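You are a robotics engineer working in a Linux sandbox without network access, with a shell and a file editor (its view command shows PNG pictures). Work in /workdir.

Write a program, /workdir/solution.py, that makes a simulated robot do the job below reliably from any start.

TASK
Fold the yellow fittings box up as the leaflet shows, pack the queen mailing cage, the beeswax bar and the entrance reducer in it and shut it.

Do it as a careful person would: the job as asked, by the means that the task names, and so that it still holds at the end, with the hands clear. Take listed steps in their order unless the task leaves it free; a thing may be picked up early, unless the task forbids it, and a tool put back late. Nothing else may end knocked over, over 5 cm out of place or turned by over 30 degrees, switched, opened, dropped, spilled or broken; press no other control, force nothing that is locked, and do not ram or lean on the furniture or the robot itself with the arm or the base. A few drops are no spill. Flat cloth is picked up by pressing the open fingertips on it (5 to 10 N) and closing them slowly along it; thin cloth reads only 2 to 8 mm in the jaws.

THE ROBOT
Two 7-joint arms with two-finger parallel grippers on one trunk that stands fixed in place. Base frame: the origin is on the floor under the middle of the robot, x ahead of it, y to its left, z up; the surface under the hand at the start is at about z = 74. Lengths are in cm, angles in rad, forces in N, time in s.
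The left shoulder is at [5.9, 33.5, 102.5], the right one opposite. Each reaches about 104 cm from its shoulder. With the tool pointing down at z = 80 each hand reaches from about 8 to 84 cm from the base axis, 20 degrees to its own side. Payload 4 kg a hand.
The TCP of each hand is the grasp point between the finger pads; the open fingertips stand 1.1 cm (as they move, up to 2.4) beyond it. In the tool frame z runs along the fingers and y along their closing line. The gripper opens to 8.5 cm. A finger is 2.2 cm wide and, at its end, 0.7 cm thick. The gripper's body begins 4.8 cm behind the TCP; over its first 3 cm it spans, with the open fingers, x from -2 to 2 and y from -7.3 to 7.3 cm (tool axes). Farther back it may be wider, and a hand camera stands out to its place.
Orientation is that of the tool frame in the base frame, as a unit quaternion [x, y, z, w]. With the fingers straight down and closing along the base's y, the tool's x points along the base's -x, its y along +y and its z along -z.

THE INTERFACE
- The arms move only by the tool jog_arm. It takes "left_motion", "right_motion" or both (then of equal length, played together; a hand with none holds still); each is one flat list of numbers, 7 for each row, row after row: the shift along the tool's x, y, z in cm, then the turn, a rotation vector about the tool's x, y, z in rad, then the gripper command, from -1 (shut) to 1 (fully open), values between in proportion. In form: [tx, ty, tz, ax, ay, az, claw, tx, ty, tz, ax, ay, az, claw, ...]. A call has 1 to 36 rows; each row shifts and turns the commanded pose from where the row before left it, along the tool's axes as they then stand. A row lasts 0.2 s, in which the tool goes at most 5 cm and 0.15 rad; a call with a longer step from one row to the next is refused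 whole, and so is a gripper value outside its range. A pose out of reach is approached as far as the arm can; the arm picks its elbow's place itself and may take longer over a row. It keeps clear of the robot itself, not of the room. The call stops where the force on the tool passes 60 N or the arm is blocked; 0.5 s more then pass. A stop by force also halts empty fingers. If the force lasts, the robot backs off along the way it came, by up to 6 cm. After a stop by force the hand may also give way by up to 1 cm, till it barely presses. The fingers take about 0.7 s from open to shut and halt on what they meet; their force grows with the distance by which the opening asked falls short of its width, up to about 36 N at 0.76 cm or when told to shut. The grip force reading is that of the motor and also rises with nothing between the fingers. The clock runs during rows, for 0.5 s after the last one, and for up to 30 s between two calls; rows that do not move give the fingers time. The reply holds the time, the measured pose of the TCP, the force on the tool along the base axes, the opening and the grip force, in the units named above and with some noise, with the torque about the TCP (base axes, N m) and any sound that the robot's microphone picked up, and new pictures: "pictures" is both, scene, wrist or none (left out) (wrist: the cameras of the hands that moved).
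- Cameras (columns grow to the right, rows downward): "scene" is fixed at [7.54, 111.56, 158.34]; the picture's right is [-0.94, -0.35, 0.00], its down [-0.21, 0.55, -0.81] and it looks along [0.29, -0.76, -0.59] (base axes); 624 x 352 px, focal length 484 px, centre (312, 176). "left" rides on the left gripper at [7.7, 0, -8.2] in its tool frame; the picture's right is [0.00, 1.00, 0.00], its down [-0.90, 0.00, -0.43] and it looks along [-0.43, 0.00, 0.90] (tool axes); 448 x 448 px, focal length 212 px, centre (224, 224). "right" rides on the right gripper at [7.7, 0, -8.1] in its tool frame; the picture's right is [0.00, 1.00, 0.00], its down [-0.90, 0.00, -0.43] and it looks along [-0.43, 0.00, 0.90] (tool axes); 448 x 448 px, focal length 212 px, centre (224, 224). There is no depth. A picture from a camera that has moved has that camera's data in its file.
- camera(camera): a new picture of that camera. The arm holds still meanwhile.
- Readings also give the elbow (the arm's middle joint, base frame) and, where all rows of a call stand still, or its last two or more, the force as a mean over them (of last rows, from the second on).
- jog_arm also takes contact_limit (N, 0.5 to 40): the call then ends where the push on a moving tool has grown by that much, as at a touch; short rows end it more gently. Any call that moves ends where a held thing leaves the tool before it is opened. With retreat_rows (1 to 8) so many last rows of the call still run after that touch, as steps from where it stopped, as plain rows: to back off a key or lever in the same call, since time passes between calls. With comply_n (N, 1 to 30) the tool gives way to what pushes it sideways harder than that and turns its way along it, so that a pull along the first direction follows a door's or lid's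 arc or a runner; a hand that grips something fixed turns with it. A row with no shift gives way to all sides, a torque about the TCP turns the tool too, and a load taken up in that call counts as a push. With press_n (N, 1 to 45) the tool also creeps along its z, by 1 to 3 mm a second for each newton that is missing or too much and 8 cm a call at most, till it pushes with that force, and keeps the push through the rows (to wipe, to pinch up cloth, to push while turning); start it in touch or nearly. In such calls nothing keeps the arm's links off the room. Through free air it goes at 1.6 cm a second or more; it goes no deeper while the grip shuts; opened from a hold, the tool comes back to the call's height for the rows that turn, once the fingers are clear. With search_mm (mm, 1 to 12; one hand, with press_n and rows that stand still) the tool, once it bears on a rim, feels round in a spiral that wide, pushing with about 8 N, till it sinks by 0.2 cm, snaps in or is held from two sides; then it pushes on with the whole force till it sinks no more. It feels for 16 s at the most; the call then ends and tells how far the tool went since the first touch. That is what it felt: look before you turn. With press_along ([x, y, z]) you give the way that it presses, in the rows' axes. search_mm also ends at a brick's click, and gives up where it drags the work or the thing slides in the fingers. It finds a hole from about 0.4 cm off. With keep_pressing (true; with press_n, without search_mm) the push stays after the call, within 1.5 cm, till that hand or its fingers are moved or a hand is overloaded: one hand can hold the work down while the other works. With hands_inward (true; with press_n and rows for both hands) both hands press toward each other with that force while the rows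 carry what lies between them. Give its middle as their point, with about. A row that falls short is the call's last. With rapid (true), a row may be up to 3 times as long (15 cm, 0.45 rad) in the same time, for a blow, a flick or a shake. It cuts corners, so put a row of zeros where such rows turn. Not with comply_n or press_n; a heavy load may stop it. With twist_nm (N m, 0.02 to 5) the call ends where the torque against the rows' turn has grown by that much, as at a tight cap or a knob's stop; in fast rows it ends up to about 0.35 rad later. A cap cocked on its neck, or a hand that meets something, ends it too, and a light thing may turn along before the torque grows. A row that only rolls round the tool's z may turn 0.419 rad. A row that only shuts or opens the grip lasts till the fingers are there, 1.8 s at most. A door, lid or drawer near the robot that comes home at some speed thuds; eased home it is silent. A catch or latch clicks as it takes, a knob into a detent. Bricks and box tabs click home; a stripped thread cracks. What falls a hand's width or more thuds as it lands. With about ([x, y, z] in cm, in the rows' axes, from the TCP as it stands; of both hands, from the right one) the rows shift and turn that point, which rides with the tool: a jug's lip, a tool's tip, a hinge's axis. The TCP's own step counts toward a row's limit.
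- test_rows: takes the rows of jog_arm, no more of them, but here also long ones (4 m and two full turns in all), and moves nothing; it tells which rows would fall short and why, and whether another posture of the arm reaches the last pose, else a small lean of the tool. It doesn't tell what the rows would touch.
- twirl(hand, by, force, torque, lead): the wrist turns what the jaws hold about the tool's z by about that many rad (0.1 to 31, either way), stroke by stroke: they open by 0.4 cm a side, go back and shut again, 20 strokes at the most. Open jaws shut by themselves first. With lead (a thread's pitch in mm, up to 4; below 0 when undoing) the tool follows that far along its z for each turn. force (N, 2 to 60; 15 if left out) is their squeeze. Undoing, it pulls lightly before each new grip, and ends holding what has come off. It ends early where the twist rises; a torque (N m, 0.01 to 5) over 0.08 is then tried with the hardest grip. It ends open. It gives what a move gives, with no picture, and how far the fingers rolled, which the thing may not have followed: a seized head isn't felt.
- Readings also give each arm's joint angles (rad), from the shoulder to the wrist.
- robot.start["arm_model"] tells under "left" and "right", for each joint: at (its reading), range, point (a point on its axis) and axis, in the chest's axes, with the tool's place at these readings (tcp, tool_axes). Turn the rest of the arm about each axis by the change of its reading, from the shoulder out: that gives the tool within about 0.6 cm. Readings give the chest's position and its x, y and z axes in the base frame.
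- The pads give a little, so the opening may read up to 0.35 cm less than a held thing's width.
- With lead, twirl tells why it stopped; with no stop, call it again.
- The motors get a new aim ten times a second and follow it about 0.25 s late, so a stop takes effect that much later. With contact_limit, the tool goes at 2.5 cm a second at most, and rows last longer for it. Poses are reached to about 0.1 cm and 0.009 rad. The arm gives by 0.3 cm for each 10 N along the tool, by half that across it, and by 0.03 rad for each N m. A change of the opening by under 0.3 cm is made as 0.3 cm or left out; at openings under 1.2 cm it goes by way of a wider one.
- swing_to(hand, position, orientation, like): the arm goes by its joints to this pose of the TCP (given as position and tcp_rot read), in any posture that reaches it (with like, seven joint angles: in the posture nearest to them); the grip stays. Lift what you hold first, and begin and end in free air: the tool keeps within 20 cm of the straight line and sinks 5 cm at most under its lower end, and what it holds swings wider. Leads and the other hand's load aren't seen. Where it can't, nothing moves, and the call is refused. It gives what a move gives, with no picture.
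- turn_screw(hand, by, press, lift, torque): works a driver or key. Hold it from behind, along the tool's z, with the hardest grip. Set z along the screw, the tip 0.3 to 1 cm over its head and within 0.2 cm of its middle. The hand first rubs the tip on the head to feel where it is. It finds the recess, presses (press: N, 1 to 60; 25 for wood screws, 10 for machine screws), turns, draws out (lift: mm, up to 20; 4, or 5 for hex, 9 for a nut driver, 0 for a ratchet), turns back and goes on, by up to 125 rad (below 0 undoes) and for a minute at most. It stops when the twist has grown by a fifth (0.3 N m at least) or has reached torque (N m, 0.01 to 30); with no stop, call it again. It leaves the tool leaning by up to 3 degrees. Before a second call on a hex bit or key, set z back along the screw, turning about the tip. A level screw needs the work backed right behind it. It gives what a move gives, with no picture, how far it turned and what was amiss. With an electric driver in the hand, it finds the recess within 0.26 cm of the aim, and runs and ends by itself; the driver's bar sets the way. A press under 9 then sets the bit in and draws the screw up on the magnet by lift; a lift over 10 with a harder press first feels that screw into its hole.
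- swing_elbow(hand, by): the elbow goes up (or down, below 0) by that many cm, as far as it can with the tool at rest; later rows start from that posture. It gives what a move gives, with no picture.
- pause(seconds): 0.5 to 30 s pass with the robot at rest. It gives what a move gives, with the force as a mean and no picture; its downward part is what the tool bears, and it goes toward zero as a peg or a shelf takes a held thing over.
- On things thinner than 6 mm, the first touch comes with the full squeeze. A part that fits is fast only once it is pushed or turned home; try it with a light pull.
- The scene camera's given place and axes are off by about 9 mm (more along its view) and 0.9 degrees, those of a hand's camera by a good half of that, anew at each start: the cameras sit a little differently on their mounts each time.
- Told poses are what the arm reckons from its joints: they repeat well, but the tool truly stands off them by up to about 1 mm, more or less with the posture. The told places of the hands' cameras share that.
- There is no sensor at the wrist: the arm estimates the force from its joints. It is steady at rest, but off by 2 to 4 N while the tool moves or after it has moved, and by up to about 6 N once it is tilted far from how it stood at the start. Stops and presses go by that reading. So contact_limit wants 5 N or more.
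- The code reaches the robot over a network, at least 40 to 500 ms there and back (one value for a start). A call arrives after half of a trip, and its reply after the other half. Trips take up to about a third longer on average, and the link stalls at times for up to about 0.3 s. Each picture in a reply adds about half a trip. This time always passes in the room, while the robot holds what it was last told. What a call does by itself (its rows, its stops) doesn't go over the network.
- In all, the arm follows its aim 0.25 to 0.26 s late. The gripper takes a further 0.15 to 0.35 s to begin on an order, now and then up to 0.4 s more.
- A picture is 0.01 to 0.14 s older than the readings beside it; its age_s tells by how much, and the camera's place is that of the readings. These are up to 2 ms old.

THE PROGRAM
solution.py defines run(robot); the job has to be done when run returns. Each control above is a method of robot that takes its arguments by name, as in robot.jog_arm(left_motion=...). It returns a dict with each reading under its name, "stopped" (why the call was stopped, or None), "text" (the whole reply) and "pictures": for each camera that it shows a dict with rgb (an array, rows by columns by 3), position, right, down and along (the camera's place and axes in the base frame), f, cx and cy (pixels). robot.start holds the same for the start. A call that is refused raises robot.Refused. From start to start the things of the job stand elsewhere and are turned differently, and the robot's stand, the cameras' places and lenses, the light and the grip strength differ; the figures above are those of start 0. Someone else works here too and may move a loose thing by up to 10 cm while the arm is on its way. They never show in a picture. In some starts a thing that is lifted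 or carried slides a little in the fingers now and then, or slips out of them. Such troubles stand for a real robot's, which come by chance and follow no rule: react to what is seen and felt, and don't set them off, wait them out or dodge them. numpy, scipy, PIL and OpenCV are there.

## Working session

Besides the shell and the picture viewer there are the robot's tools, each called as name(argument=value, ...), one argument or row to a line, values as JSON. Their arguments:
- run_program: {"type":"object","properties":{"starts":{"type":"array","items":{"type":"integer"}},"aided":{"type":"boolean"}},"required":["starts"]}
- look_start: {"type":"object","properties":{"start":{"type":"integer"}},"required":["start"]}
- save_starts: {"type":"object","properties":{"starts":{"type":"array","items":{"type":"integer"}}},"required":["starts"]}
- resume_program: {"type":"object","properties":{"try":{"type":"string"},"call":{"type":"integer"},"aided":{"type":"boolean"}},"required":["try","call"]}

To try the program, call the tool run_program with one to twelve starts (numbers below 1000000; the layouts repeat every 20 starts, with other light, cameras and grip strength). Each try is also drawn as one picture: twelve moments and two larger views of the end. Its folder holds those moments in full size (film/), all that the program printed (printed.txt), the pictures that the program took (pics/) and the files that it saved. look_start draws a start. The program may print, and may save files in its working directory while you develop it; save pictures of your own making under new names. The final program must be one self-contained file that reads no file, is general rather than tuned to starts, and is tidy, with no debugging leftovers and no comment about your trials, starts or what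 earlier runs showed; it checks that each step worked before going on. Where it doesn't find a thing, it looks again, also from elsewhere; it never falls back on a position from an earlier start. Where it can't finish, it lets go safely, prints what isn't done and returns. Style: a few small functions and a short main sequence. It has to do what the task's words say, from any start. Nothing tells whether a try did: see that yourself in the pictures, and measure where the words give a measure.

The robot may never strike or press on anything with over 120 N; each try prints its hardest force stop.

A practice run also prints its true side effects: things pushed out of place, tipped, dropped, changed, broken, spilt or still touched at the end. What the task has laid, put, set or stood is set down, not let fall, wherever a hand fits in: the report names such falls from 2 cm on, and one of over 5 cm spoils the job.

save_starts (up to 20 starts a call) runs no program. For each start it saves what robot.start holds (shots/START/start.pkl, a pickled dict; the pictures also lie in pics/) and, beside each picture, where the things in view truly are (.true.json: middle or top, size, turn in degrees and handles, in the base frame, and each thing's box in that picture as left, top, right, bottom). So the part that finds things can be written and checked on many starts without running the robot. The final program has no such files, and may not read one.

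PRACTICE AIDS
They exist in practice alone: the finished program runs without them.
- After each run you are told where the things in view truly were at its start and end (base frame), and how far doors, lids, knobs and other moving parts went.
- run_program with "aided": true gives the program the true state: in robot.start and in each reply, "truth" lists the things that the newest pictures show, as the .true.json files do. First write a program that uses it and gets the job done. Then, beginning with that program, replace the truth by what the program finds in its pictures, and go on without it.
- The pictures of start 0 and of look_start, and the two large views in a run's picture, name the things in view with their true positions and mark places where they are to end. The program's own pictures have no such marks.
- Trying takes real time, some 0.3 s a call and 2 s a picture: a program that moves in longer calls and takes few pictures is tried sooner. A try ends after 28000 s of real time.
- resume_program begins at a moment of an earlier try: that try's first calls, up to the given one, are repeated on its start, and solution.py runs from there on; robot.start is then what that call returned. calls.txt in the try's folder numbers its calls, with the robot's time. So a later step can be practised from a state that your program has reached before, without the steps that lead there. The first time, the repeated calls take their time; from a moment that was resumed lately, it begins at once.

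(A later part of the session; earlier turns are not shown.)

View /tmp/m.png

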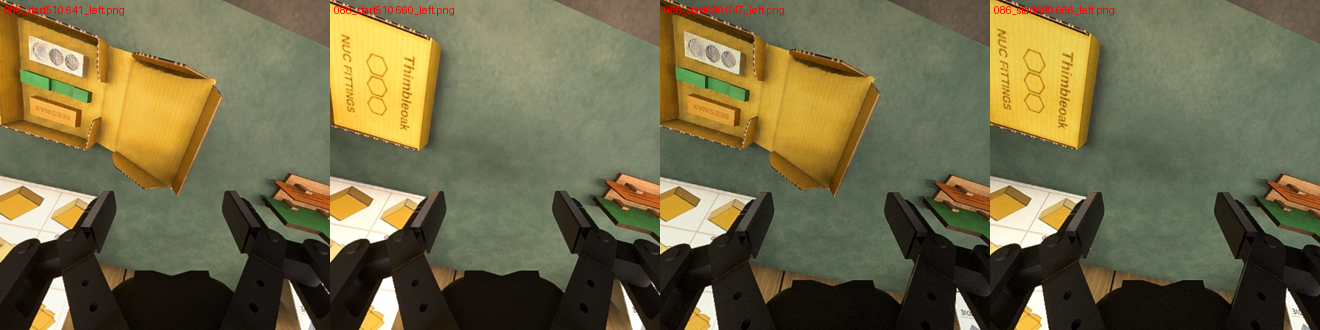

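```bash
cd /workdir && dev/mk3 final && diff dev/final_v4.py solution.py; awk 'length>120' solution.py; python3 -m pyflakes solution.py 2>&1 | head; cat dev/src/f_steps.py
```

```text
129c129,130
<         self.rgb = picture["rgb"].astype(np.float32)
---
>         white = max(float(np.percentile(picture["rgb"][..., 0], 99.9)), 220)  # it varies with the exposure
>         self.rgb = picture["rgb"].astype(np.float32) * 255 / white
262a264
>     layers = [np.dstack([mask * view.clear, view.clear]) for view, mask in zip(views, masks)]
264,265c266,267
<         scores = sum(pick(mask * view.clear, view.project(grid + points @ turn(z=heading).T)) @ weights
<                      for view, mask in zip(views, masks))
---
>         seen = sum(pick(layer, view.project(grid + points @ turn(z=heading).T)) for view, layer in zip(views, layers))
>         scores = seen[..., 0] / np.maximum(seen[..., 1], 1) @ weights
1095c1097,1098
<     job.left.travel(job.left.over((*np.random.uniform([40, 10], [52, 28]), 30), 0, opening=8.5), 24)
---
>     for arm, low, high in ((job.left, (40, 18), (52, 30)), (job.right, (40, -16), (52, -8))):
>         arm.travel(arm.over((*np.random.uniform(low, high), 28), 0, opening=8.5), 24)
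python3.13: No module named pyflakes
# ---------------------------------------------------------------- folding

def hover(job, arm, pose_at, height=11.0):
    """Bring a hand over its place on the box, and follow the box if that has moved."""
    for _ in range(3):
        goal = pose_at(height)
        arm.travel(goal, height)
        job.look()
        if np.linalg.norm((pose_at(height) - goal)[:3]) < 1.0:
            return
    raise Trouble("the box keeps moving")


def keep_at_work_place(job):
    """Bring the box back if it has been moved far; the step then begins anew."""
    if np.any(np.abs(job.box.place - job.work_place) > [3, 4, 10]):
        job.overview()
        if job.box.angles.get("inner wall", 0) > 80:
            shift_tray(job, job.work_place)
        else:
            slide_blank(job)
        raise Trouble("the box had been moved")


def pin(job, arm, u, v, yaw, lean=0.0, opening=3.0):
    """Hold the card down on the table with the fingertips."""
    off = (-1.1 * np.sign(round(attitude(yaw, 0, lean)[2, 0], 1)), 0)

    def pose_at(z):
        return arm.at((u, v, z), yaw, (0, lean), opening, off)

    hover(job, arm, pose_at)
    keep_at_work_place(job)
    arm.move([pose_at(1.5)])
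    if not arm.touch(pose_at(-0.5)):
        raise Trouble("the hand found nothing to hold down")
    arm.press(30)


def across(arm, hinge, out, yaw):
    """Poses in the plane across a hinge: the fingers' inner side r out from it and z up."""
    off = (-1.1 * np.sign(attitude(yaw, 0, 0)[:2, 0] @ out), 0)
    return lambda r, z: arm.at((*np.add(hinge, np.multiply(out, r)), z), yaw, opening=3, off=off)


def pry_up(job, arm, at, width, top=70):
    """Raise a panel that lies flat: push the fingertips on its cut edge and lift that."""
    hover(job, arm, lambda z: at(width + 1, z))
    arm.move([at(width + 1, 0.8)])
    arm.touch(at(width + 1, -0.3))
    floor = np.clip(arm.height(), 0.03, 0.12)
    radius = width - 1.3
    arm.move([at(width + 0.8, floor), at(radius, floor)], step=0.4)
    arc = [(radius + angle / 175, angle) for angle in range(10, top + 1, 10)]
    arm.move([at(r * cos(angle), floor + r * sin(angle)) for r, angle in arc], step=0.8)
    clear = width + 0.8
    arm.move([at(clear * cos(top), clear * sin(top)), at(width + 1.5, clear * sin(top))], step=1)


def sweep(at, width, first, last):
    """The way on which the fingers lead a raised panel from one angle to another."""
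    radius = width - 0.75
    return [at(width * cos(angle) + 0.15, min(radius - 0.2, width * sin(angle) - 1.3)) if angle <= 90
            else at(radius * cos(angle) + 0.15 * sin(angle), 0.15 + radius * sin(angle) - 0.15 * cos(angle))
            for angle in np.linspace(first, last, int(abs(last - first) / 7) + 2)]


def get_under(job, arm, at, width, panel):
    """Put the fingertips beside a panel's edge, with that raised enough to go under it."""
    for _ in range(3):
        if job.box.angles.get(panel, 0) > 18:
            hover(job, arm, lambda z: at(width + 1.5, z))
            return arm.move([at(width + 1.5, 0.75)])
        pry_up(job, arm, at, width)
        arm.travel(at(width - 2, 11))
        job.box.angles[panel] = 26
        job.look()
        job.measure(panel)
    raise Trouble(f"the {panel} does not lift")


def fold_side(job, side):
    """Fold a side well past upright, so that it springs back to upright."""
    folder, holder = (job.right, job.left) if side == NEAR else (job.left, job.right)
    panel = NAMES[side] + " side"
    at = across(folder, (8.65 * side, 0), (side, 0), 0 if side == NEAR else 180)
    folder.travel(at(9, 14))
    pin(job, holder, -5.5 * side, 0, 180 if side == NEAR else 0)
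    get_under(job, folder, at, 4.8, panel)
    folder.move(sweep(at, 4.8, 25, 150))
    r, z = -3.9, 1.6
    for _ in range(12):
        folder.move([at(r, z)], step=0.3)
        if folder.height() < 1.85:
            break
        deeper = np.clip(folder.height() - 1.8, 0.15, 0.4)
        r, z = r - 0.4 * deeper, z - deeper
    folder.move(sweep(at, 4.8, 150, 75) + [at(3, 3.9), at(3, 11)])
    job.overview({panel: 85, NAMES[side] + " front ear": -34, NAMES[side] + " back ear": -34})
    return job.measure(panel) > 78


def fold_ear(job, arm, side, end, yaw):
    """Swing an ear in with the shut fingers, far enough that it stays square."""
    half_u, half_v = (1.1, 0.8) if yaw % 180 == 0 else (0.8, 1.1)

    def behind(angle, z=1.3):
        gap = 0.15 + half_u * abs(cos(angle)) + half_v * abs(sin(angle))
        inward, along = 4 * sin(angle) - gap * cos(angle), 4 * cos(angle) + gap * sin(angle)
        lean = (10 * side * cos(angle), 10 * end * sin(angle))
        return arm.at((side * (8.65 - inward), end * (7.32 + along), z), yaw, lean)

    hover(job, arm, lambda z: behind(-62, z))
    angles = [*np.linspace(-62, 165, 24), 165, 165, 165, *np.linspace(150, 65, 7)]
    arm.move([behind(angle) for angle in angles] + [behind(65, 11)])


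def fold_ears(job, arm, end, yaw, least):
    ears = {side: f"{name} {'front' if end == FRONT else 'back'} ear" for side, name in NAMES.items()}
    for side, ear in ears.items():
        if job.box.angles[ear] < least:
            fold_ear(job, arm, side, end, yaw)
            job.box.angles[ear] = 84
    job.overview()
    return min(job.measure(ear) for ear in ears.values()) >= least


def fold_front_ears(job):
    pin(job, job.left, 0, 6, 90, lean=25)
    job.box.angles.update({"near side": 82, "far side": 82})
    return fold_ears(job, job.right, FRONT, 0, 70)


def on_inner_wall(front_wall, wall_top, inner_wall, out):
    """(v, z) of a point on the inner wall's outer face, at these angles of the three hinges."""
    a, b, c = np.cumsum([front_wall, wall_top, inner_wall])
    return np.array([-7.65 - 4.81 * cos(a) - 0.67 * cos(b) - out * cos(c) - 0.15 * sin(c),
                     0.15 + 4.81 * sin(a) + 0.67 * sin(b) + out * sin(c) - 0.15 * cos(c)])


def front_finger(arm, point, lean, opening, thickness=0.0):
    """The pose that brings the finger on the box's side to a point (v, z)."""
    return arm.at((4.5, *point), -180, (0, -lean), opening, (0, -opening / 2 - thickness))


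def lift_front(job):
    """Bend the front panels up till a finger fits under their edge."""
    arm, angles = job.right, job.box.angles
    for _ in range(5):
        if angles.get("front wall", 0) < 30:
            pry_up(job, arm, across(arm, (0, -7.65), (0, -1), -90), 10.0, top=60)
            angles.update({"front wall": 8, "wall top": 12})
        hover(job, arm, lambda z: front_finger(arm, (-19.5, z), 40, 0, 0.7))
        if on_inner_wall(job.measure("front wall", "wall top"), angles["wall top"], 0, 4.5)[1] > 2.0:
            return
    raise Trouble("the front wall does not lift")


def roll_front(job):
    """Raise the front wall and roll the inner wall down over the ears, between the jaws."""
    arm = job.right
    finger = functools.partial(front_finger, arm)
    arm.move([finger((-19.5, 3), 40, 0, 0.7)])
    arm.move([finger((v, 1.4), 40, 0, 0.7) for v in (-19.5, -15.3)], step=1, contact_limit=15)
    points = [on_inner_wall(11 + 77 * f, 12 + 10 * f, 1 + 5 * f, 3.2) for f in np.linspace(0, 1, 10)]
    arm.move([finger(point, 40, np.interp(point[1], [5, 8], [0, 5.35]), 0.7) for point in points], step=1)
    arm.move([finger(on_inner_wall(90, top, inner, 3.3), 40, 5.35, thickness)
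              for top, inner, thickness in ((35, 10, 0.5), (48, 16, 0.25), (60, 24, 0))], step=0.4)
    way = []
    for top, inner in ((65, 35), (65, 53), (66, 69), (68, 82), (70, 92), (75, 97), (80, 100)):
        point = on_inner_wall(90, top, inner, 3.3)
        jaws = point - [-7.8, min(2.4, point[1])]
        way.append(finger(point, np.degrees(np.arctan2(jaws[1], jaws[0])), np.hypot(*jaws)))
    arm.move(way, step=0.3, twist=3)


def seat_tabs(job):
    """With the walls pinched together, press on the wall top till the tabs click into the slots."""
    left, right = job.left, job.right

    def pose_at(z):
        return left.at((-6, -7.0, z), 0, (-14, 12), off=(1.1, 0))

    left.travel(pose_at(6.6), 10)
    left.touch(pose_at(4.5))
    for _ in range(3):
        if left.clicks + right.clicks < 2:
            right.grip(0.3)
            left.press(35)
            right.grip(1.22)


def fold_front(job):
    pin(job, job.left, 0, 6, 90, lean=25)
    job.left.clicks = job.right.clicks = 0
    lift_front(job)
    roll_front(job)
    seat_tabs(job)
    if not job.left.clicks + job.right.clicks:
        job.overview({"front wall": 50, "wall top": 55, "inner wall": 55})
        return False
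    job.overview({"front wall": 89.5, "wall top": 87, "inner wall": 93.5, "near side": 89.3, "far side": 89.3,
                  "near front ear": 89.6, "far front ear": 89.6})
    return True


def clamp_pose(arm, z=2.2, opening=0.0, tilt=0.0):
    """The jaws on either side of the front wall, with the tray tilted about its front edge."""
    tip = turn(x=tilt) @ [0, 0.48, z] - [0, 7.8, 0]
    return arm.at(tip, -180, (0, -tilt), opening)


def move_tray(job, place):
    """Slide the box to a place with the hand that clamps its front wall."""
    job.box.place = place
    job.right.move([clamp_pose(job.right)], step=0.7, twist=1)


def clamp_front(job):
    arm = job.right
    hover(job, arm, lambda z: clamp_pose(arm, z, 3.5))
    if arm.move([clamp_pose(arm, 6, 3.5), clamp_pose(arm, 2.2, 3.5)], step=1, contact_limit=10):
        raise Trouble("the fingers came down on the front wall")
    if not 0.6 < arm.grip(0) < 1.4:
        raise Trouble("the front wall is not between the fingers")
    if np.any(np.abs(job.box.place - job.work_place) > [2, 2, 5]):
        move_tray(job, job.work_place)


def fold_back_ears(job):
    clamp_front(job)
    return fold_ears(job, job.left, BACK, 270, 80)


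def on_lid(back_wall, lid, out):
    """(v, z) of a point on the lid's outer face, at these angles of the two hinges."""
    slope = back_wall + lid
    return np.array([7.65 + 4.81 * cos(back_wall) + out * cos(slope) + 0.15 * sin(slope),
                     0.15 + 4.81 * sin(back_wall) + out * sin(slope) - 0.15 * cos(slope)])


def under_lid(arm, point, u=0.0):
    return arm.at((u, *point), 180, (0, 50), off=(0, 0.7))


def raise_back(job):
    """Raise the back wall with the lid.

    The right hand, clamped on the front wall, draws the tray clear of what stands to the left
    and tips it, so that the other hand gets under the lid.
    """
    left, right = job.left, job.right
    out = 12.6 if job.box.angles.get("flap", 0) > 30 else 16.5
    clamp_front(job)
    move_tray(job, job.work_place - [0, 11, 0])
    left.travel(under_lid(left, (32.5, 1.6)), 22)
    right.move([clamp_pose(right, tilt=10)], twist=3)
    if left.move([under_lid(left, (12.46 + out, 1.6))], step=1, contact_limit=10):
        raise Trouble("the hand does not get under the lid")
    right.move([clamp_pose(right)], twist=3)
    angles = [*range(10, 91, 10), 90, 70, 50, 35, 20]
    way = [under_lid(left, on_lid(angle, 8, np.interp(angle, [40, 80], [out, 10]))) for angle in angles]
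    left.move(way + [under_lid(left, (32.5, 10))], step=2)
    left.rise(22)
    move_tray(job, job.work_place)
    job.overview({"back wall": 37, "lid": 5})
    return job.measure("back wall", "lid") > 14 and job.box.angles["back wall"] + job.box.angles["lid"] > 23


def lay_lid_back(job):
    """Lay the lid on the table again, where its wings and flap can be creased."""
    arm = job.left
    clamp_front(job)
    points = [on_lid(angle, 0, 12) + [-0.8 * sin(angle), 0.3 + 0.8 * cos(angle)] for angle in range(55, 0, -10)]
    arm.travel(arm.at((0, 14, 20), 180, (0, 15)), 22)
    arm.move([arm.at((0, *point), 180, (0, 15)) for point in points + [(24.4, 0.45)] * 3], step=2)
    job.overview({"back wall": 7, "lid": 4})
    return job.measure("back wall", "lid") < 15


def firm_front(job):
    """Press the inner wall right down again, as clamping the front wall works it up a little."""
    arm = job.right

    def pose_at(z):
        return arm.at((0, -7.0, z), -180, (0, 12))

    hover(job, arm, pose_at)
    arm.move([pose_at(6.6)])
    if not arm.touch(pose_at(4.5)):
        raise Trouble("the hand missed the front wall")
    arm.press(30)
    height = arm.height()
    arm.rise(11)
    return height < 5.4


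def shift_tray(job, place):
    """Take the box by its front wall, slide it to a place and leave it there with that wall home."""
    clamp_front(job)
    move_tray(job, place)
    job.overview()
    firm_front(job)


def crease(job, panel, hinge, out, yaw, top):
    """Fold a wing or the flap over to top; it keeps a good half of that."""
    arm = job.left
    at = across(arm, hinge, out, yaw)
    arm.travel(arm.at((0, 35, 17), max(yaw, 60), opening=3), 17)
    pin(job, job.right, 3 if out[0] < 0 else -3, 16.5, -90, lean=-30, opening=4.5)
    job.box.flat = "lid"
    get_under(job, arm, at, 3.9, panel)
    dwell = [at(-3.2, 0.3)] + [at(-3.2, -0.1)] * 3 if top > 160 else sweep(at, 3.9, top, top)
    arm.move(sweep(at, 3.9, 25, top) + dwell + sweep(at, 3.9, top, 50) + [at(3.5, 3), at(3.5, 11)])
    kept = 0.57 * (top - 12)
    job.overview({panel: kept})
    return job.measure(panel) > kept - 12


# ---------------------------------------------------------------- shutting

def astride_lid(arm, lid, opening, tilt):
    """One finger on the lid and the other outside the flap; tilt turns the hand off the lid's plane."""
    return arm.at((3, *on_lid(90, lid, 8)), 180, (0, 90 - lid - tilt), opening, (0, -opening / 2))


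def shut_lid(job):
    """Swing the lid over, squeeze the flap in behind the front wall and push the lid home."""
    left, right = job.left, job.right

    def on_wall(z):
        return right.at((-3, -7.4, z), -180, (0, -45), 1.5, (0, -0.75))

    hover(job, right, on_wall)
    keep_at_work_place(job)
    right.move([on_wall(6)])
    right.touch(on_wall(4.5))
    right.press(15)
    job.look()
    edge = on_lid(job.measure("back wall", "lid"), job.box.angles["lid"], 14.3)
    left.travel(under_lid(left, (edge[0] + 4, 7), 3), 22)
    stations = [(22, 5, 11), (45, 8, 12), (60, 8, 11), (75, 8, 10)] + [(90, lid, 8.5) for lid in (10, 20, 30, 40)]
    left.move([under_lid(left, on_lid(*station), 3) for station in stations], step=2)
    left.move([astride_lid(left, 45, 0, 0)] + [astride_lid(left, 45, min(w, 8.4), -3) for w in range(11)])
    left.move([astride_lid(left, 52, 8.4, 5), astride_lid(left, 58, 8.4, 17)], step=1)
    left.move([astride_lid(left, 58, 8.4 - 2.2 * f, 17 + 9 * f) for f in (*np.linspace(0, 1, 7), 1, 1)])
    left.move([astride_lid(left, lid, 6.2, 26) for lid in (65, 70, 75, 78)], step=0.3)
    left.move([astride_lid(left, 78, 6.2 + 1.2 * f, 26 - 8 * f) for f in np.linspace(0, 1, 4)]
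              + [astride_lid(left, 80, 7.4, 8)])
    right.aim = right.measured()
    right.move([right.shifted(-8 * attitude(*right.aim[3:6])[:, 2])], step=1)
    left.move([astride_lid(left, lid, 7.4, tilt) for lid, tilt in ((86, -2), (90, -7), (92, -9))], step=0.5)
    job.overview({"back wall": 88, "lid": 92, "flap": 87, "near wing": 89, "far wing": 89})
    tucked = job.measure("back wall", "lid") + job.box.angles["lid"] > 174
    return tucked and min(job.measure(name + " wing") for name in NAMES.values()) > 35
```

```bash
cd /workdir && cp solution.py dev/final_v5.py
```

```text
(no output)
```

run_program(
  starts=[700,701,702,703,704,705,706,707,708,709],
)

```text
start 700: the program ran to its end; ended at 1344 s after 638 calls; force stops 0; side effects: none; picture: runs/087_start700/film.png
truly, at the start (base frame, cm): yellow fittings box middle [41.7, 14.9, 74.1], turned 17.0 degrees; queen mailing cage middle [33.3, -14.4, 75.0], turned -122.0 degrees; yellow fittings box inside top [41.7, 15.0, 74.3], turned 17.0 degrees; beeswax bar middle [42.2, -12.7, 74.9], turned -73.0 degrees; entrance reducer middle [70.0, -4.1, 74.9], turned -130.0 degrees; yellow fittings box right side middle [52.3, 18.1, 74.1], turned to 0.0 degrees (shut 90.0, open 0.0); yellow fittings box right back ear middle [49.4, 27.6, 74.1], turned to 0.0 degrees (shut 90.0, open 0.0); yellow fittings box back wall middle [38.8, 24.5, 74.1], turned to -0.0 degrees (shut 90.0, open 0.0); yellow fittings box right front ear middle [55.3, 8.2, 74.1], turned to -0.0 degrees (shut 90.0, open 0.0); yellow fittings box front wall middle [44.6, 5.2, 74.1], turned to -0.0 degrees (shut 90.0, open 0.0); yellow fittings box right lid wing middle [45.6, 36.8, 74.1], turned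 to 0.0 degrees (shut 90.0, open 0.0); yellow fittings box wall top middle [45.4, 2.6, 74.1], turned to -0.0 degrees (shut 90.0, open 0.0); yellow fittings box lid middle [36.1, 33.7, 74.1], turned to 0.0 degrees (shut 90.0, open 0.0); yellow fittings box inner wall middle [46.2, 0.0, 74.1], turned to 0.0 degrees (shut 90.0, open 0.0); yellow fittings box left side middle [31.1, 11.7, 74.1], turned to 0.0 degrees (shut 90.0, open 0.0); yellow fittings box left back ear middle [28.3, 21.3, 74.1], turned to 0.0 degrees (shut 90.0, open 0.0)
truly, at the end (base frame, cm): yellow fittings box inside top [43.9, 20.2, 74.3], turned 0.0 degrees; yellow fittings box wall top middle [43.9, 12.7, 78.9], turned to 90.9 degrees (shut 90.0, open 0.0); yellow fittings box front wall middle [43.9, 12.4, 76.6], turned to 89.4 degrees (shut 90.0, open 0.0); yellow fittings box lid flap middle [43.9, 13.6, 76.5], turned to 85.3 degrees (shut 90.0, open 0.0); yellow fittings box lid middle [44.0, 20.8, 78.7], turned to 94.3 degrees (shut 90.0, open 0.0); yellow fittings box back wall middle [44.0, 27.8, 76.6], turned to 87.5 degrees (shut 90.0, open 0.0); yellow fittings box right lid wing middle [52.2, 20.5, 76.9], turned to 88.1 degrees (shut 90.0, open 0.0); yellow fittings box right side middle [52.6, 20.0, 76.6], turned to 89.5 degrees (shut 90.0, open 0.0); yellow fittings box left lid wing middle [35.7, 20.6, 76.9], turned to 87.9 degrees (shut 90.0, open 0.0); yellow fittings box left side middle [35.3, 20.1, 76.6], turned to 89.5 degrees (shut 90.0, open 0.0); fittings box leaflet middle [80.8, 27.6, 87.3], turned -94.0 degrees
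truly, parts that move: yellow fittings box right side turns from 90 (shut) to 0 (open) degrees: 0 at the start, 0 to 159.9 on the way, 89.5 at the end; yellow fittings box right back ear turns from 90 (shut) to 0 (open) degrees: 0 at the start, -74 to 90.1 on the way, 89.4 at the end; yellow fittings box back wall turns from 90 (shut) to 0 (open) degrees: -0 at the start, -1.5 to 90.5 on the way, 87.5 at the end; yellow fittings box right front ear turns from 90 (shut) to 0 (open) degrees: -0 at the start, -74 to 101.4 on the way, 89.6 at the end; yellow fittings box front wall turns from 90 (shut) to 0 (open) degrees: -0 at the start, -0.1 to 91.7 on the way, 89.4 at the end; yellow fittings box right lid wing turns from 90 (shut) to 0 (open) degrees: 0 at the start, 0 to 110.3 on the way, 88.1 at the end; yellow fittings box wall top turns from 90 (shut) to 0 (open) degrees: -0 at the start, -0 to 94.9 on the way, 90.9 at the end; yellow fittings box lid turns from 90 (shut) to 0 (open) degrees: 0 at the start, -0.5 to 94.3 on the way, 94.3 at the end
pack: stopped in row 5 (right hand): the held thing left the tool; the commanded pose is now the measured one
The box is folded, packed and shut.

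start 701: the program ran to its end; ended at 1201 s after 557 calls; force stops 0; side effects: none; picture: runs/087_start701/film.png
truly, at the start (base frame, cm): yellow fittings box middle [37.9, 11.3, 74.1], turned 6.0 degrees; queen mailing cage middle [59.7, -7.0, 75.0], turned 42.0 degrees; yellow fittings box inside top [37.9, 11.5, 74.3], turned 6.0 degrees; beeswax bar middle [41.8, -13.8, 74.9], turned 21.0 degrees; entrance reducer middle [31.3, -18.1, 74.9], turned 115.0 degrees; yellow fittings box right back ear middle [47.8, 22.5, 74.1], turned to 0.0 degrees (shut 90.0, open 0.0); yellow fittings box right side middle [48.9, 12.5, 74.1], turned to 0.0 degrees (shut 90.0, open 0.0); fittings box leaflet middle [73.9, 23.1, 87.3], turned -101.0 degrees; yellow fittings box right lid wing middle [45.7, 32.2, 74.1], turned to 0.0 degrees (shut 90.0, open 0.0); yellow fittings box back wall middle [36.8, 21.3, 74.1], turned to -0.0 degrees (shut 90.0, open 0.0); yellow fittings box lid middle [35.8, 30.8, 74.1], turned to 0.0 degrees (shut 90.0, open 0.0); yellow fittings box inner wall middle [39.6, -4.1, 74.1], turned to 0.0 degrees (shut 90.0, open 0.0); yellow fittings box right front ear middle [50.0, 2.4, 74.1], turned to -0.0 degrees (shut 90.0, open 0.0); yellow fittings box wall top middle [39.3, -1.4, 74.1], turned to -0.0 degrees (shut 90.0, open 0.0); yellow fittings box lid flap middle [34.8, 39.9, 74.1], turned to 0.0 degrees (shut 90.0, open 0.0); yellow fittings box front wall middle [39.0, 1.3, 74.1], turned to -0.0 degrees (shut 90.0, open 0.0)
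truly, at the end (base frame, cm): yellow fittings box inside top [42.3, 20.3, 74.3], turned -1.0 degrees; yellow fittings box wall top middle [42.2, 12.8, 79.0], turned to 88.1 degrees (shut 90.0, open 0.0); yellow fittings box front wall middle [42.2, 12.5, 76.6], turned to 89.4 degrees (shut 90.0, open 0.0); yellow fittings box inner wall middle [42.2, 13.2, 76.6], turned to 91.1 degrees (shut 90.0, open 0.0); yellow fittings box lid flap middle [42.2, 13.6, 76.5], turned to 85.3 degrees (shut 90.0, open 0.0); yellow fittings box lid middle [42.3, 20.9, 78.7], turned to 94.4 degrees (shut 90.0, open 0.0); yellow fittings box back wall middle [42.4, 27.9, 76.6], turned to 87.5 degrees (shut 90.0, open 0.0); yellow fittings box right lid wing middle [50.5, 20.6, 76.9], turned to 88.4 degrees (shut 90.0, open 0.0); yellow fittings box right side middle [51.0, 20.1, 76.6], turned to 89.5 degrees (shut 90.0, open 0.0); yellow fittings box left lid wing middle [34.0, 20.7, 76.9], turned to 88.4 degrees (shut 90.0, open 0.0); yellow fittings box left side middle [33.6, 20.2, 76.6], turned to 89.5 degrees (shut 90.0, open 0.0); fittings box leaflet middle [73.9, 23.1, 87.3], turned -101.0 degrees; follower board middle [49.0, 78.5, 81.7], turned -90.0 degrees; slotted separator middle [44.0, 78.5, 78.7], turned -90.0 degrees; board rack middle [46.5, 78.5, 76.1], turned -90.0 degrees
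truly, parts that move: yellow fittings box right back ear turns from 90 (shut) to 0 (open) degrees: 0 at the start, -75 to 90.1 on the way, 89.5 at the end; yellow fittings box right side turns from 90 (shut) to 0 (open) degrees: 0 at the start, 0 to 160.1 on the way, 89.5 at the end; yellow fittings box right lid wing turns from 90 (shut) to 0 (open) degrees: 0 at the start, 0 to 110.4 on the way, 88.4 at the end; yellow fittings box back wall turns from 90 (shut) to 0 (open) degrees: -0 at the start, -1.2 to 90.5 on the way, 87.5 at the end; yellow fittings box lid turns from 90 (shut) to 0 (open) degrees: 0 at the start, -0.4 to 94.4 on the way, 94.4 at the end; yellow fittings box inner wall turns from 90 (shut) to 0 (open) degrees: 0 at the start, 0 to 120.1 on the way, 91.1 at the end; yellow fittings box right front ear turns from 90 (shut) to 0 (open) degrees: -0 at the start, -75 to 105.5 on the way, 89.6 at the end; yellow fittings box wall top turns from 90 (shut) to 0 (open) degrees: -0 at the start, -0 to 91 on the way, 88.1 at the end
The box is folded, packed and shut.

start 702: the program ran to its end; ended at 1317 s after 617 calls; force stops 0; side effects: none; picture: runs/087_start702/film.png
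truly, at the start (base frame, cm): yellow fittings box middle [47.1, 25.6, 74.1], turned -9.0 degrees; queen mailing cage middle [42.2, -8.5, 75.0], turned 167.0 degrees; yellow fittings box inside top [47.1, 25.7, 74.3], turned -9.0 degrees; beeswax bar middle [42.8, 0.0, 74.9], turned 92.0 degrees; entrance reducer middle [63.9, -2.1, 74.9], turned -123.0 degrees; yellow fittings box back wall middle [48.7, 35.5, 74.1], turned to -0.0 degrees (shut 90.0, open 0.0); yellow fittings box right back ear middle [59.6, 33.7, 74.1], turned to 0.0 degrees (shut 90.0, open 0.0); yellow fittings box lid middle [50.3, 44.9, 74.1], turned to 0.0 degrees (shut 90.0, open 0.0); yellow fittings box right side middle [58.0, 23.8, 74.1], turned to 0.0 degrees (shut 90.0, open 0.0); yellow fittings box left back ear middle [37.8, 37.2, 74.1], turned to 0.0 degrees (shut 90.0, open 0.0); yellow fittings box right lid wing middle [60.2, 43.6, 74.1], turned to 0.0 degrees (shut 90.0, open 0.0); yellow fittings box left side middle [36.2, 27.3, 74.1], turned to 0.0 degrees (shut 90.0, open 0.0); yellow fittings box left lid wing middle [40.4, 46.8, 74.1], turned to 0.0 degrees (shut 90.0, open 0.0); yellow fittings box front wall middle [45.5, 15.6, 74.1], turned to -0.0 degrees (shut 90.0, open 0.0); yellow fittings box right front ear middle [56.3, 13.7, 74.1], turned to -0.0 degrees (shut 90.0, open 0.0); yellow fittings box wall top middle [45.0, 12.9, 74.1], turned to -0.0 degrees (shut 90.0, open 0.0)
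truly, at the end (base frame, cm): yellow fittings box inside top [43.8, 20.4, 74.3], turned 0.0 degrees; yellow fittings box wall top middle [43.8, 12.8, 79.0], turned to 89.7 degrees (shut 90.0, open 0.0); yellow fittings box front wall middle [43.8, 12.5, 76.6], turned to 89.4 degrees (shut 90.0, open 0.0); yellow fittings box inner wall middle [43.8, 13.2, 76.6], turned to 89.4 degrees (shut 90.0, open 0.0); yellow fittings box lid flap middle [43.8, 13.7, 76.5], turned to 85.3 degrees (shut 90.0, open 0.0); yellow fittings box lid middle [43.8, 20.9, 78.7], turned to 94.4 degrees (shut 90.0, open 0.0); yellow fittings box back wall middle [43.9, 27.9, 76.6], turned to 87.5 degrees (shut 90.0, open 0.0); yellow fittings box right lid wing middle [52.1, 20.6, 76.9], turned to 88.2 degrees (shut 90.0, open 0.0); yellow fittings box right side middle [52.5, 20.1, 76.6], turned to 89.5 degrees (shut 90.0, open 0.0); yellow fittings box left lid wing middle [35.6, 20.7, 76.9], turned to 88.2 degrees (shut 90.0, open 0.0); yellow fittings box left side middle [35.1, 20.2, 76.6], turned to 89.5 degrees (shut 90.0, open 0.0); fittings box leaflet middle [80.0, 40.5, 87.3], turned -74.0 degrees
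truly, parts that move: yellow fittings box back wall turns from 90 (shut) to 0 (open) degrees: -0 at the start, -1.5 to 90.5 on the way, 87.5 at the end; yellow fittings box right back ear turns from 90 (shut) to 0 (open) degrees: 0 at the start, -71.3 to 90.1 on the way, 89.4 at the end; yellow fittings box lid turns from 90 (shut) to 0 (open) degrees: 0 at the start, -0.5 to 94.4 on the way, 94.4 at the end; yellow fittings box right side turns from 90 (shut) to 0 (open) degrees: 0 at the start, 0 to 159.2 on the way, 89.5 at the end; yellow fittings box left back ear turns from 90 (shut) to 0 (open) degrees: 0 at the start, -72.9 to 89.4 on the way, 89.4 at the end; yellow fittings box right lid wing turns from 90 (shut) to 0 (open) degrees: 0 at the start, 0 to 109 on the way, 88.2 at the end; yellow fittings box left side turns from 90 (shut) to 0 (open) degrees: 0 at the start, 0 to 159.5 on the way, 89.5 at the end; yellow fittings box left lid wing turns from 90 (shut) to 0 (open) degrees: 0 at the start, 0 to 111.4 on the way, 88.2 at the end
The box is folded, packed and shut.

start 703: the program ran to its end; ended at 1298 s after 634 calls; force stops 0; side effects: none; picture: runs/087_start703/film.png
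truly, at the start (base frame, cm): yellow fittings box middle [58.8, 3.2, 74.2], turned 1.0 degrees; queen mailing cage middle [43.7, -24.8, 75.0], turned -91.0 degrees; yellow fittings box inside top [58.8, 3.4, 74.3], turned 1.0 degrees; beeswax bar middle [51.6, -24.8, 74.9], turned 68.0 degrees; entrance reducer middle [63.5, -13.3, 75.2], turned -106.0 degrees; yellow fittings box left back ear middle [47.5, 13.1, 74.2], turned to 0.0 degrees (shut 90.0, open 0.0); yellow fittings box back wall middle [58.6, 13.3, 74.1], turned to -0.0 degrees (shut 90.0, open 0.0); yellow fittings box left side middle [47.7, 3.0, 74.2], turned to -0.0 degrees (shut 90.0, open 0.0); yellow fittings box left lid wing middle [48.4, 23.0, 74.1], turned to 0.0 degrees (shut 90.0, open 0.0); yellow fittings box lid middle [58.4, 22.8, 74.1], turned to 0.0 degrees (shut 90.0, open 0.0); yellow fittings box right back ear middle [69.6, 13.4, 74.2], turned to 0.0 degrees (shut 90.0, open 0.0); yellow fittings box right lid wing middle [68.5, 23.3, 74.1], turned to 0.0 degrees (shut 90.0, open 0.0); yellow fittings box right side middle [69.8, 3.4, 74.2], turned to 0.0 degrees (shut 90.0, open 0.0); yellow fittings box lid flap middle [58.3, 31.9, 74.1], turned to 0.0 degrees (shut 90.0, open 0.0); yellow fittings box front wall middle [58.9, -6.9, 74.2], turned to -0.0 degrees (shut 90.0, open 0.0); yellow fittings box left front ear middle [47.9, -7.2, 74.2], turned to -0.0 degrees (shut 90.0, open 0.0)
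truly, at the end (base frame, cm): yellow fittings box inside top [44.0, 15.2, 74.3], turned 0.0 degrees; yellow fittings box wall top middle [43.9, 7.7, 78.9], turned to 91.8 degrees (shut 90.0, open 0.0); yellow fittings box front wall middle [43.9, 7.4, 76.6], turned to 89.4 degrees (shut 90.0, open 0.0); yellow fittings box inner wall middle [43.9, 8.1, 76.6], turned to 87.3 degrees (shut 90.0, open 0.0); yellow fittings box lid flap middle [43.9, 8.6, 76.4], turned to 84.8 degrees (shut 90.0, open 0.0); yellow fittings box lid middle [44.0, 15.8, 78.7], turned to 94.8 degrees (shut 90.0, open 0.0); yellow fittings box back wall middle [44.0, 22.8, 76.6], turned to 87.5 degrees (shut 90.0, open 0.0); yellow fittings box right side middle [52.6, 15.0, 76.6], turned to 89.6 degrees (shut 90.0, open 0.0); yellow fittings box right lid wing middle [52.2, 15.5, 76.8], turned to 87.9 degrees (shut 90.0, open 0.0); yellow fittings box left lid wing middle [35.7, 15.6, 76.8], turned to 87.8 degrees (shut 90.0, open 0.0); yellow fittings box left side middle [35.3, 15.1, 76.6], turned to 89.6 degrees (shut 90.0, open 0.0); fittings box leaflet middle [83.1, 20.6, 87.3], turned -94.0 degrees; wedge middle [41.7, 74.0, 79.1], turned -90.0 degrees; slotted separator middle [54.0, 73.5, 78.7], turned -90.0 degrees; follower board middle [59.0, 73.5, 81.7], turned -90.0 degrees; board rack middle [56.5, 73.5, 76.1], turned -90.0 degrees
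truly, parts that move: yellow fittings box left back ear turns from 90 (shut) to 0 (open) degrees: 0 at the start, -69.9 to 89.4 on the way, 89.4 at the end; yellow fittings box back wall turns from 90 (shut) to 0 (open) degrees: -0 at the start, -1.9 to 90.5 on the way, 87.5 at the end; yellow fittings box left side turns from 90 (shut) to 0 (open) degrees: -0 at the start, -0 to 158.5 on the way, 89.6 at the end; yellow fittings box left lid wing turns from 90 (shut) to 0 (open) degrees: 0 at the start, 0 to 108.8 on the way, 87.8 at the end; yellow fittings box lid turns from 90 (shut) to 0 (open) degrees: 0 at the start, -0.9 to 94.8 on the way, 94.8 at the end; yellow fittings box right back ear turns from 90 (shut) to 0 (open) degrees: 0 at the start, -64 to 90.1 on the way, 89.4 at the end; yellow fittings box right lid wing turns from 90 (shut) to 0 (open) degrees: 0 at the start, 0 to 110 on the way, 87.9 at the end; yellow fittings box right side turns from 90 (shut) to 0 (open) degrees: 0 at the start, 0 to 156.9 on the way, 89.6 at the end
clear_away: the thing is no longer where it was
clear_away: the thing is no longer where it was
The box is folded, packed and shut.

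start 704: the program ran to its end; ended at 1380 s after 562 calls; force stops 0; side effects: none; picture: runs/087_start704/film.png
truly, at the start (base frame, cm): yellow fittings box middle [47.4, 15.6, 74.1], turned -6.0 degrees; queen mailing cage middle [33.2, -6.2, 75.0], turned -26.0 degrees; yellow fittings box inside top [47.5, 15.8, 74.3], turned -6.0 degrees; beeswax bar middle [46.7, -16.1, 74.9], turned -89.0 degrees; entrance reducer middle [60.6, -15.0, 74.9], turned -58.0 degrees; yellow fittings box left side middle [36.4, 16.7, 74.1], turned to 0.0 degrees (shut 90.0, open 0.0); yellow fittings box back wall middle [48.4, 25.6, 74.1], turned to -0.0 degrees (shut 90.0, open 0.0); yellow fittings box left back ear middle [37.4, 26.7, 74.1], turned to 0.0 degrees (shut 90.0, open 0.0); yellow fittings box front wall middle [46.5, 5.6, 74.1], turned to -0.0 degrees (shut 90.0, open 0.0); yellow fittings box left front ear middle [35.4, 6.5, 74.1], turned to -0.0 degrees (shut 90.0, open 0.0); yellow fittings box wall top middle [46.2, 2.9, 74.1], turned to -0.0 degrees (shut 90.0, open 0.0); yellow fittings box right side middle [58.5, 14.5, 74.1], turned to 0.0 degrees (shut 90.0, open 0.0); yellow fittings box inner wall middle [45.9, 0.2, 74.1], turned to 0.0 degrees (shut 90.0, open 0.0); yellow fittings box right back ear middle [59.4, 24.5, 74.1], turned to 0.0 degrees (shut 90.0, open 0.0); yellow fittings box lid middle [49.4, 35.1, 74.1], turned to 0.0 degrees (shut 90.0, open 0.0); yellow fittings box left lid wing middle [39.4, 36.4, 74.1], turned to 0.0 degrees (shut 90.0, open 0.0)
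truly, at the end (base frame, cm): yellow fittings box inside top [42.8, 20.1, 74.3], turned 1.0 degrees; yellow fittings box wall top middle [42.9, 12.5, 79.0], turned to 89.8 degrees (shut 90.0, open 0.0); yellow fittings box front wall middle [42.9, 12.2, 76.6], turned to 89.4 degrees (shut 90.0, open 0.0); yellow fittings box inner wall middle [42.9, 12.9, 76.6], turned to 89.4 degrees (shut 90.0, open 0.0); yellow fittings box lid flap middle [42.9, 13.4, 76.6], turned to 85.7 degrees (shut 90.0, open 0.0); yellow fittings box lid middle [42.8, 20.6, 78.8], turned to 94.0 degrees (shut 90.0, open 0.0); yellow fittings box back wall middle [42.7, 27.7, 76.6], turned to 87.4 degrees (shut 90.0, open 0.0); yellow fittings box right lid wing middle [51.1, 20.4, 76.9], turned to 88.2 degrees (shut 90.0, open 0.0); yellow fittings box right side middle [51.5, 20.0, 76.6], turned to 89.4 degrees (shut 90.0, open 0.0); yellow fittings box left lid wing middle [34.5, 20.3, 76.9], turned to 88.2 degrees (shut 90.0, open 0.0); yellow fittings box left side middle [34.1, 19.8, 76.6], turned to 89.4 degrees (shut 90.0, open 0.0); fittings box leaflet middle [75.2, 34.6, 87.3], turned -77.0 degrees
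truly, parts that move: yellow fittings box left side turns from 90 (shut) to 0 (open) degrees: 0 at the start, 0 to 156 on the way, 89.4 at the end; yellow fittings box back wall turns from 90 (shut) to 0 (open) degrees: -0 at the start, -1.7 to 90.5 on the way, 87.4 at the end; yellow fittings box left back ear turns from 90 (shut) to 0 (open) degrees: 0 at the start, -59.7 to 89.4 on the way, 89.4 at the end; yellow fittings box front wall turns from 90 (shut) to 0 (open) degrees: -0 at the start, -0 to 92.4 on the way, 89.4 at the end; yellow fittings box left front ear turns from 90 (shut) to 0 (open) degrees: -0 at the start, -59.7 to 105 on the way, 89.6 at the end; yellow fittings box wall top turns from 90 (shut) to 0 (open) degrees: -0 at the start, -0 to 93.1 on the way, 89.8 at the end; yellow fittings box right side turns from 90 (shut) to 0 (open) degrees: 0 at the start, 0 to 160 on the way, 89.4 at the end; yellow fittings box inner wall turns from 90 (shut) to 0 (open) degrees: 0 at the start, 0 to 123.2 on the way, 89.4 at the end
The box is folded, packed and shut.

start 705: the program ran to its end; ended at 1304 s after 617 calls; force stops 0; side effects: none; picture: runs/087_start705/film.png
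truly, at the start (base frame, cm): yellow fittings box middle [41.2, 17.0, 74.1], turned -27.0 degrees; queen mailing cage middle [58.0, -14.8, 75.0], turned -135.0 degrees; yellow fittings box inside top [41.3, 17.1, 74.3], turned -27.0 degrees; beeswax bar middle [31.7, -6.7, 74.9], turned -86.0 degrees; entrance reducer middle [46.2, -20.6, 74.9], turned -101.0 degrees; fittings box leaflet middle [70.2, 17.3, 87.3], turned -103.0 degrees; yellow fittings box right back ear middle [55.6, 20.9, 74.1], turned to 0.0 degrees (shut 90.0, open 0.0); yellow fittings box back wall middle [45.8, 25.9, 74.1], turned to -0.0 degrees (shut 90.0, open 0.0); yellow fittings box right side middle [51.1, 11.9, 74.1], turned to 0.0 degrees (shut 90.0, open 0.0); yellow fittings box right lid wing middle [59.2, 30.2, 74.1], turned to 0.0 degrees (shut 90.0, open 0.0); yellow fittings box lid middle [50.1, 34.5, 74.1], turned to 0.0 degrees (shut 90.0, open 0.0); yellow fittings box left back ear middle [35.9, 30.9, 74.1], turned to 0.0 degrees (shut 90.0, open 0.0); yellow fittings box right front ear middle [46.4, 2.8, 74.1], turned to -0.0 degrees (shut 90.0, open 0.0); yellow fittings box front wall middle [36.6, 8.0, 74.1], turned to -0.0 degrees (shut 90.0, open 0.0); yellow fittings box left side middle [31.3, 22.0, 74.1], turned to 0.0 degrees (shut 90.0, open 0.0); yellow fittings box left lid wing middle [41.3, 39.3, 74.1], turned to 0.0 degrees (shut 90.0, open 0.0)
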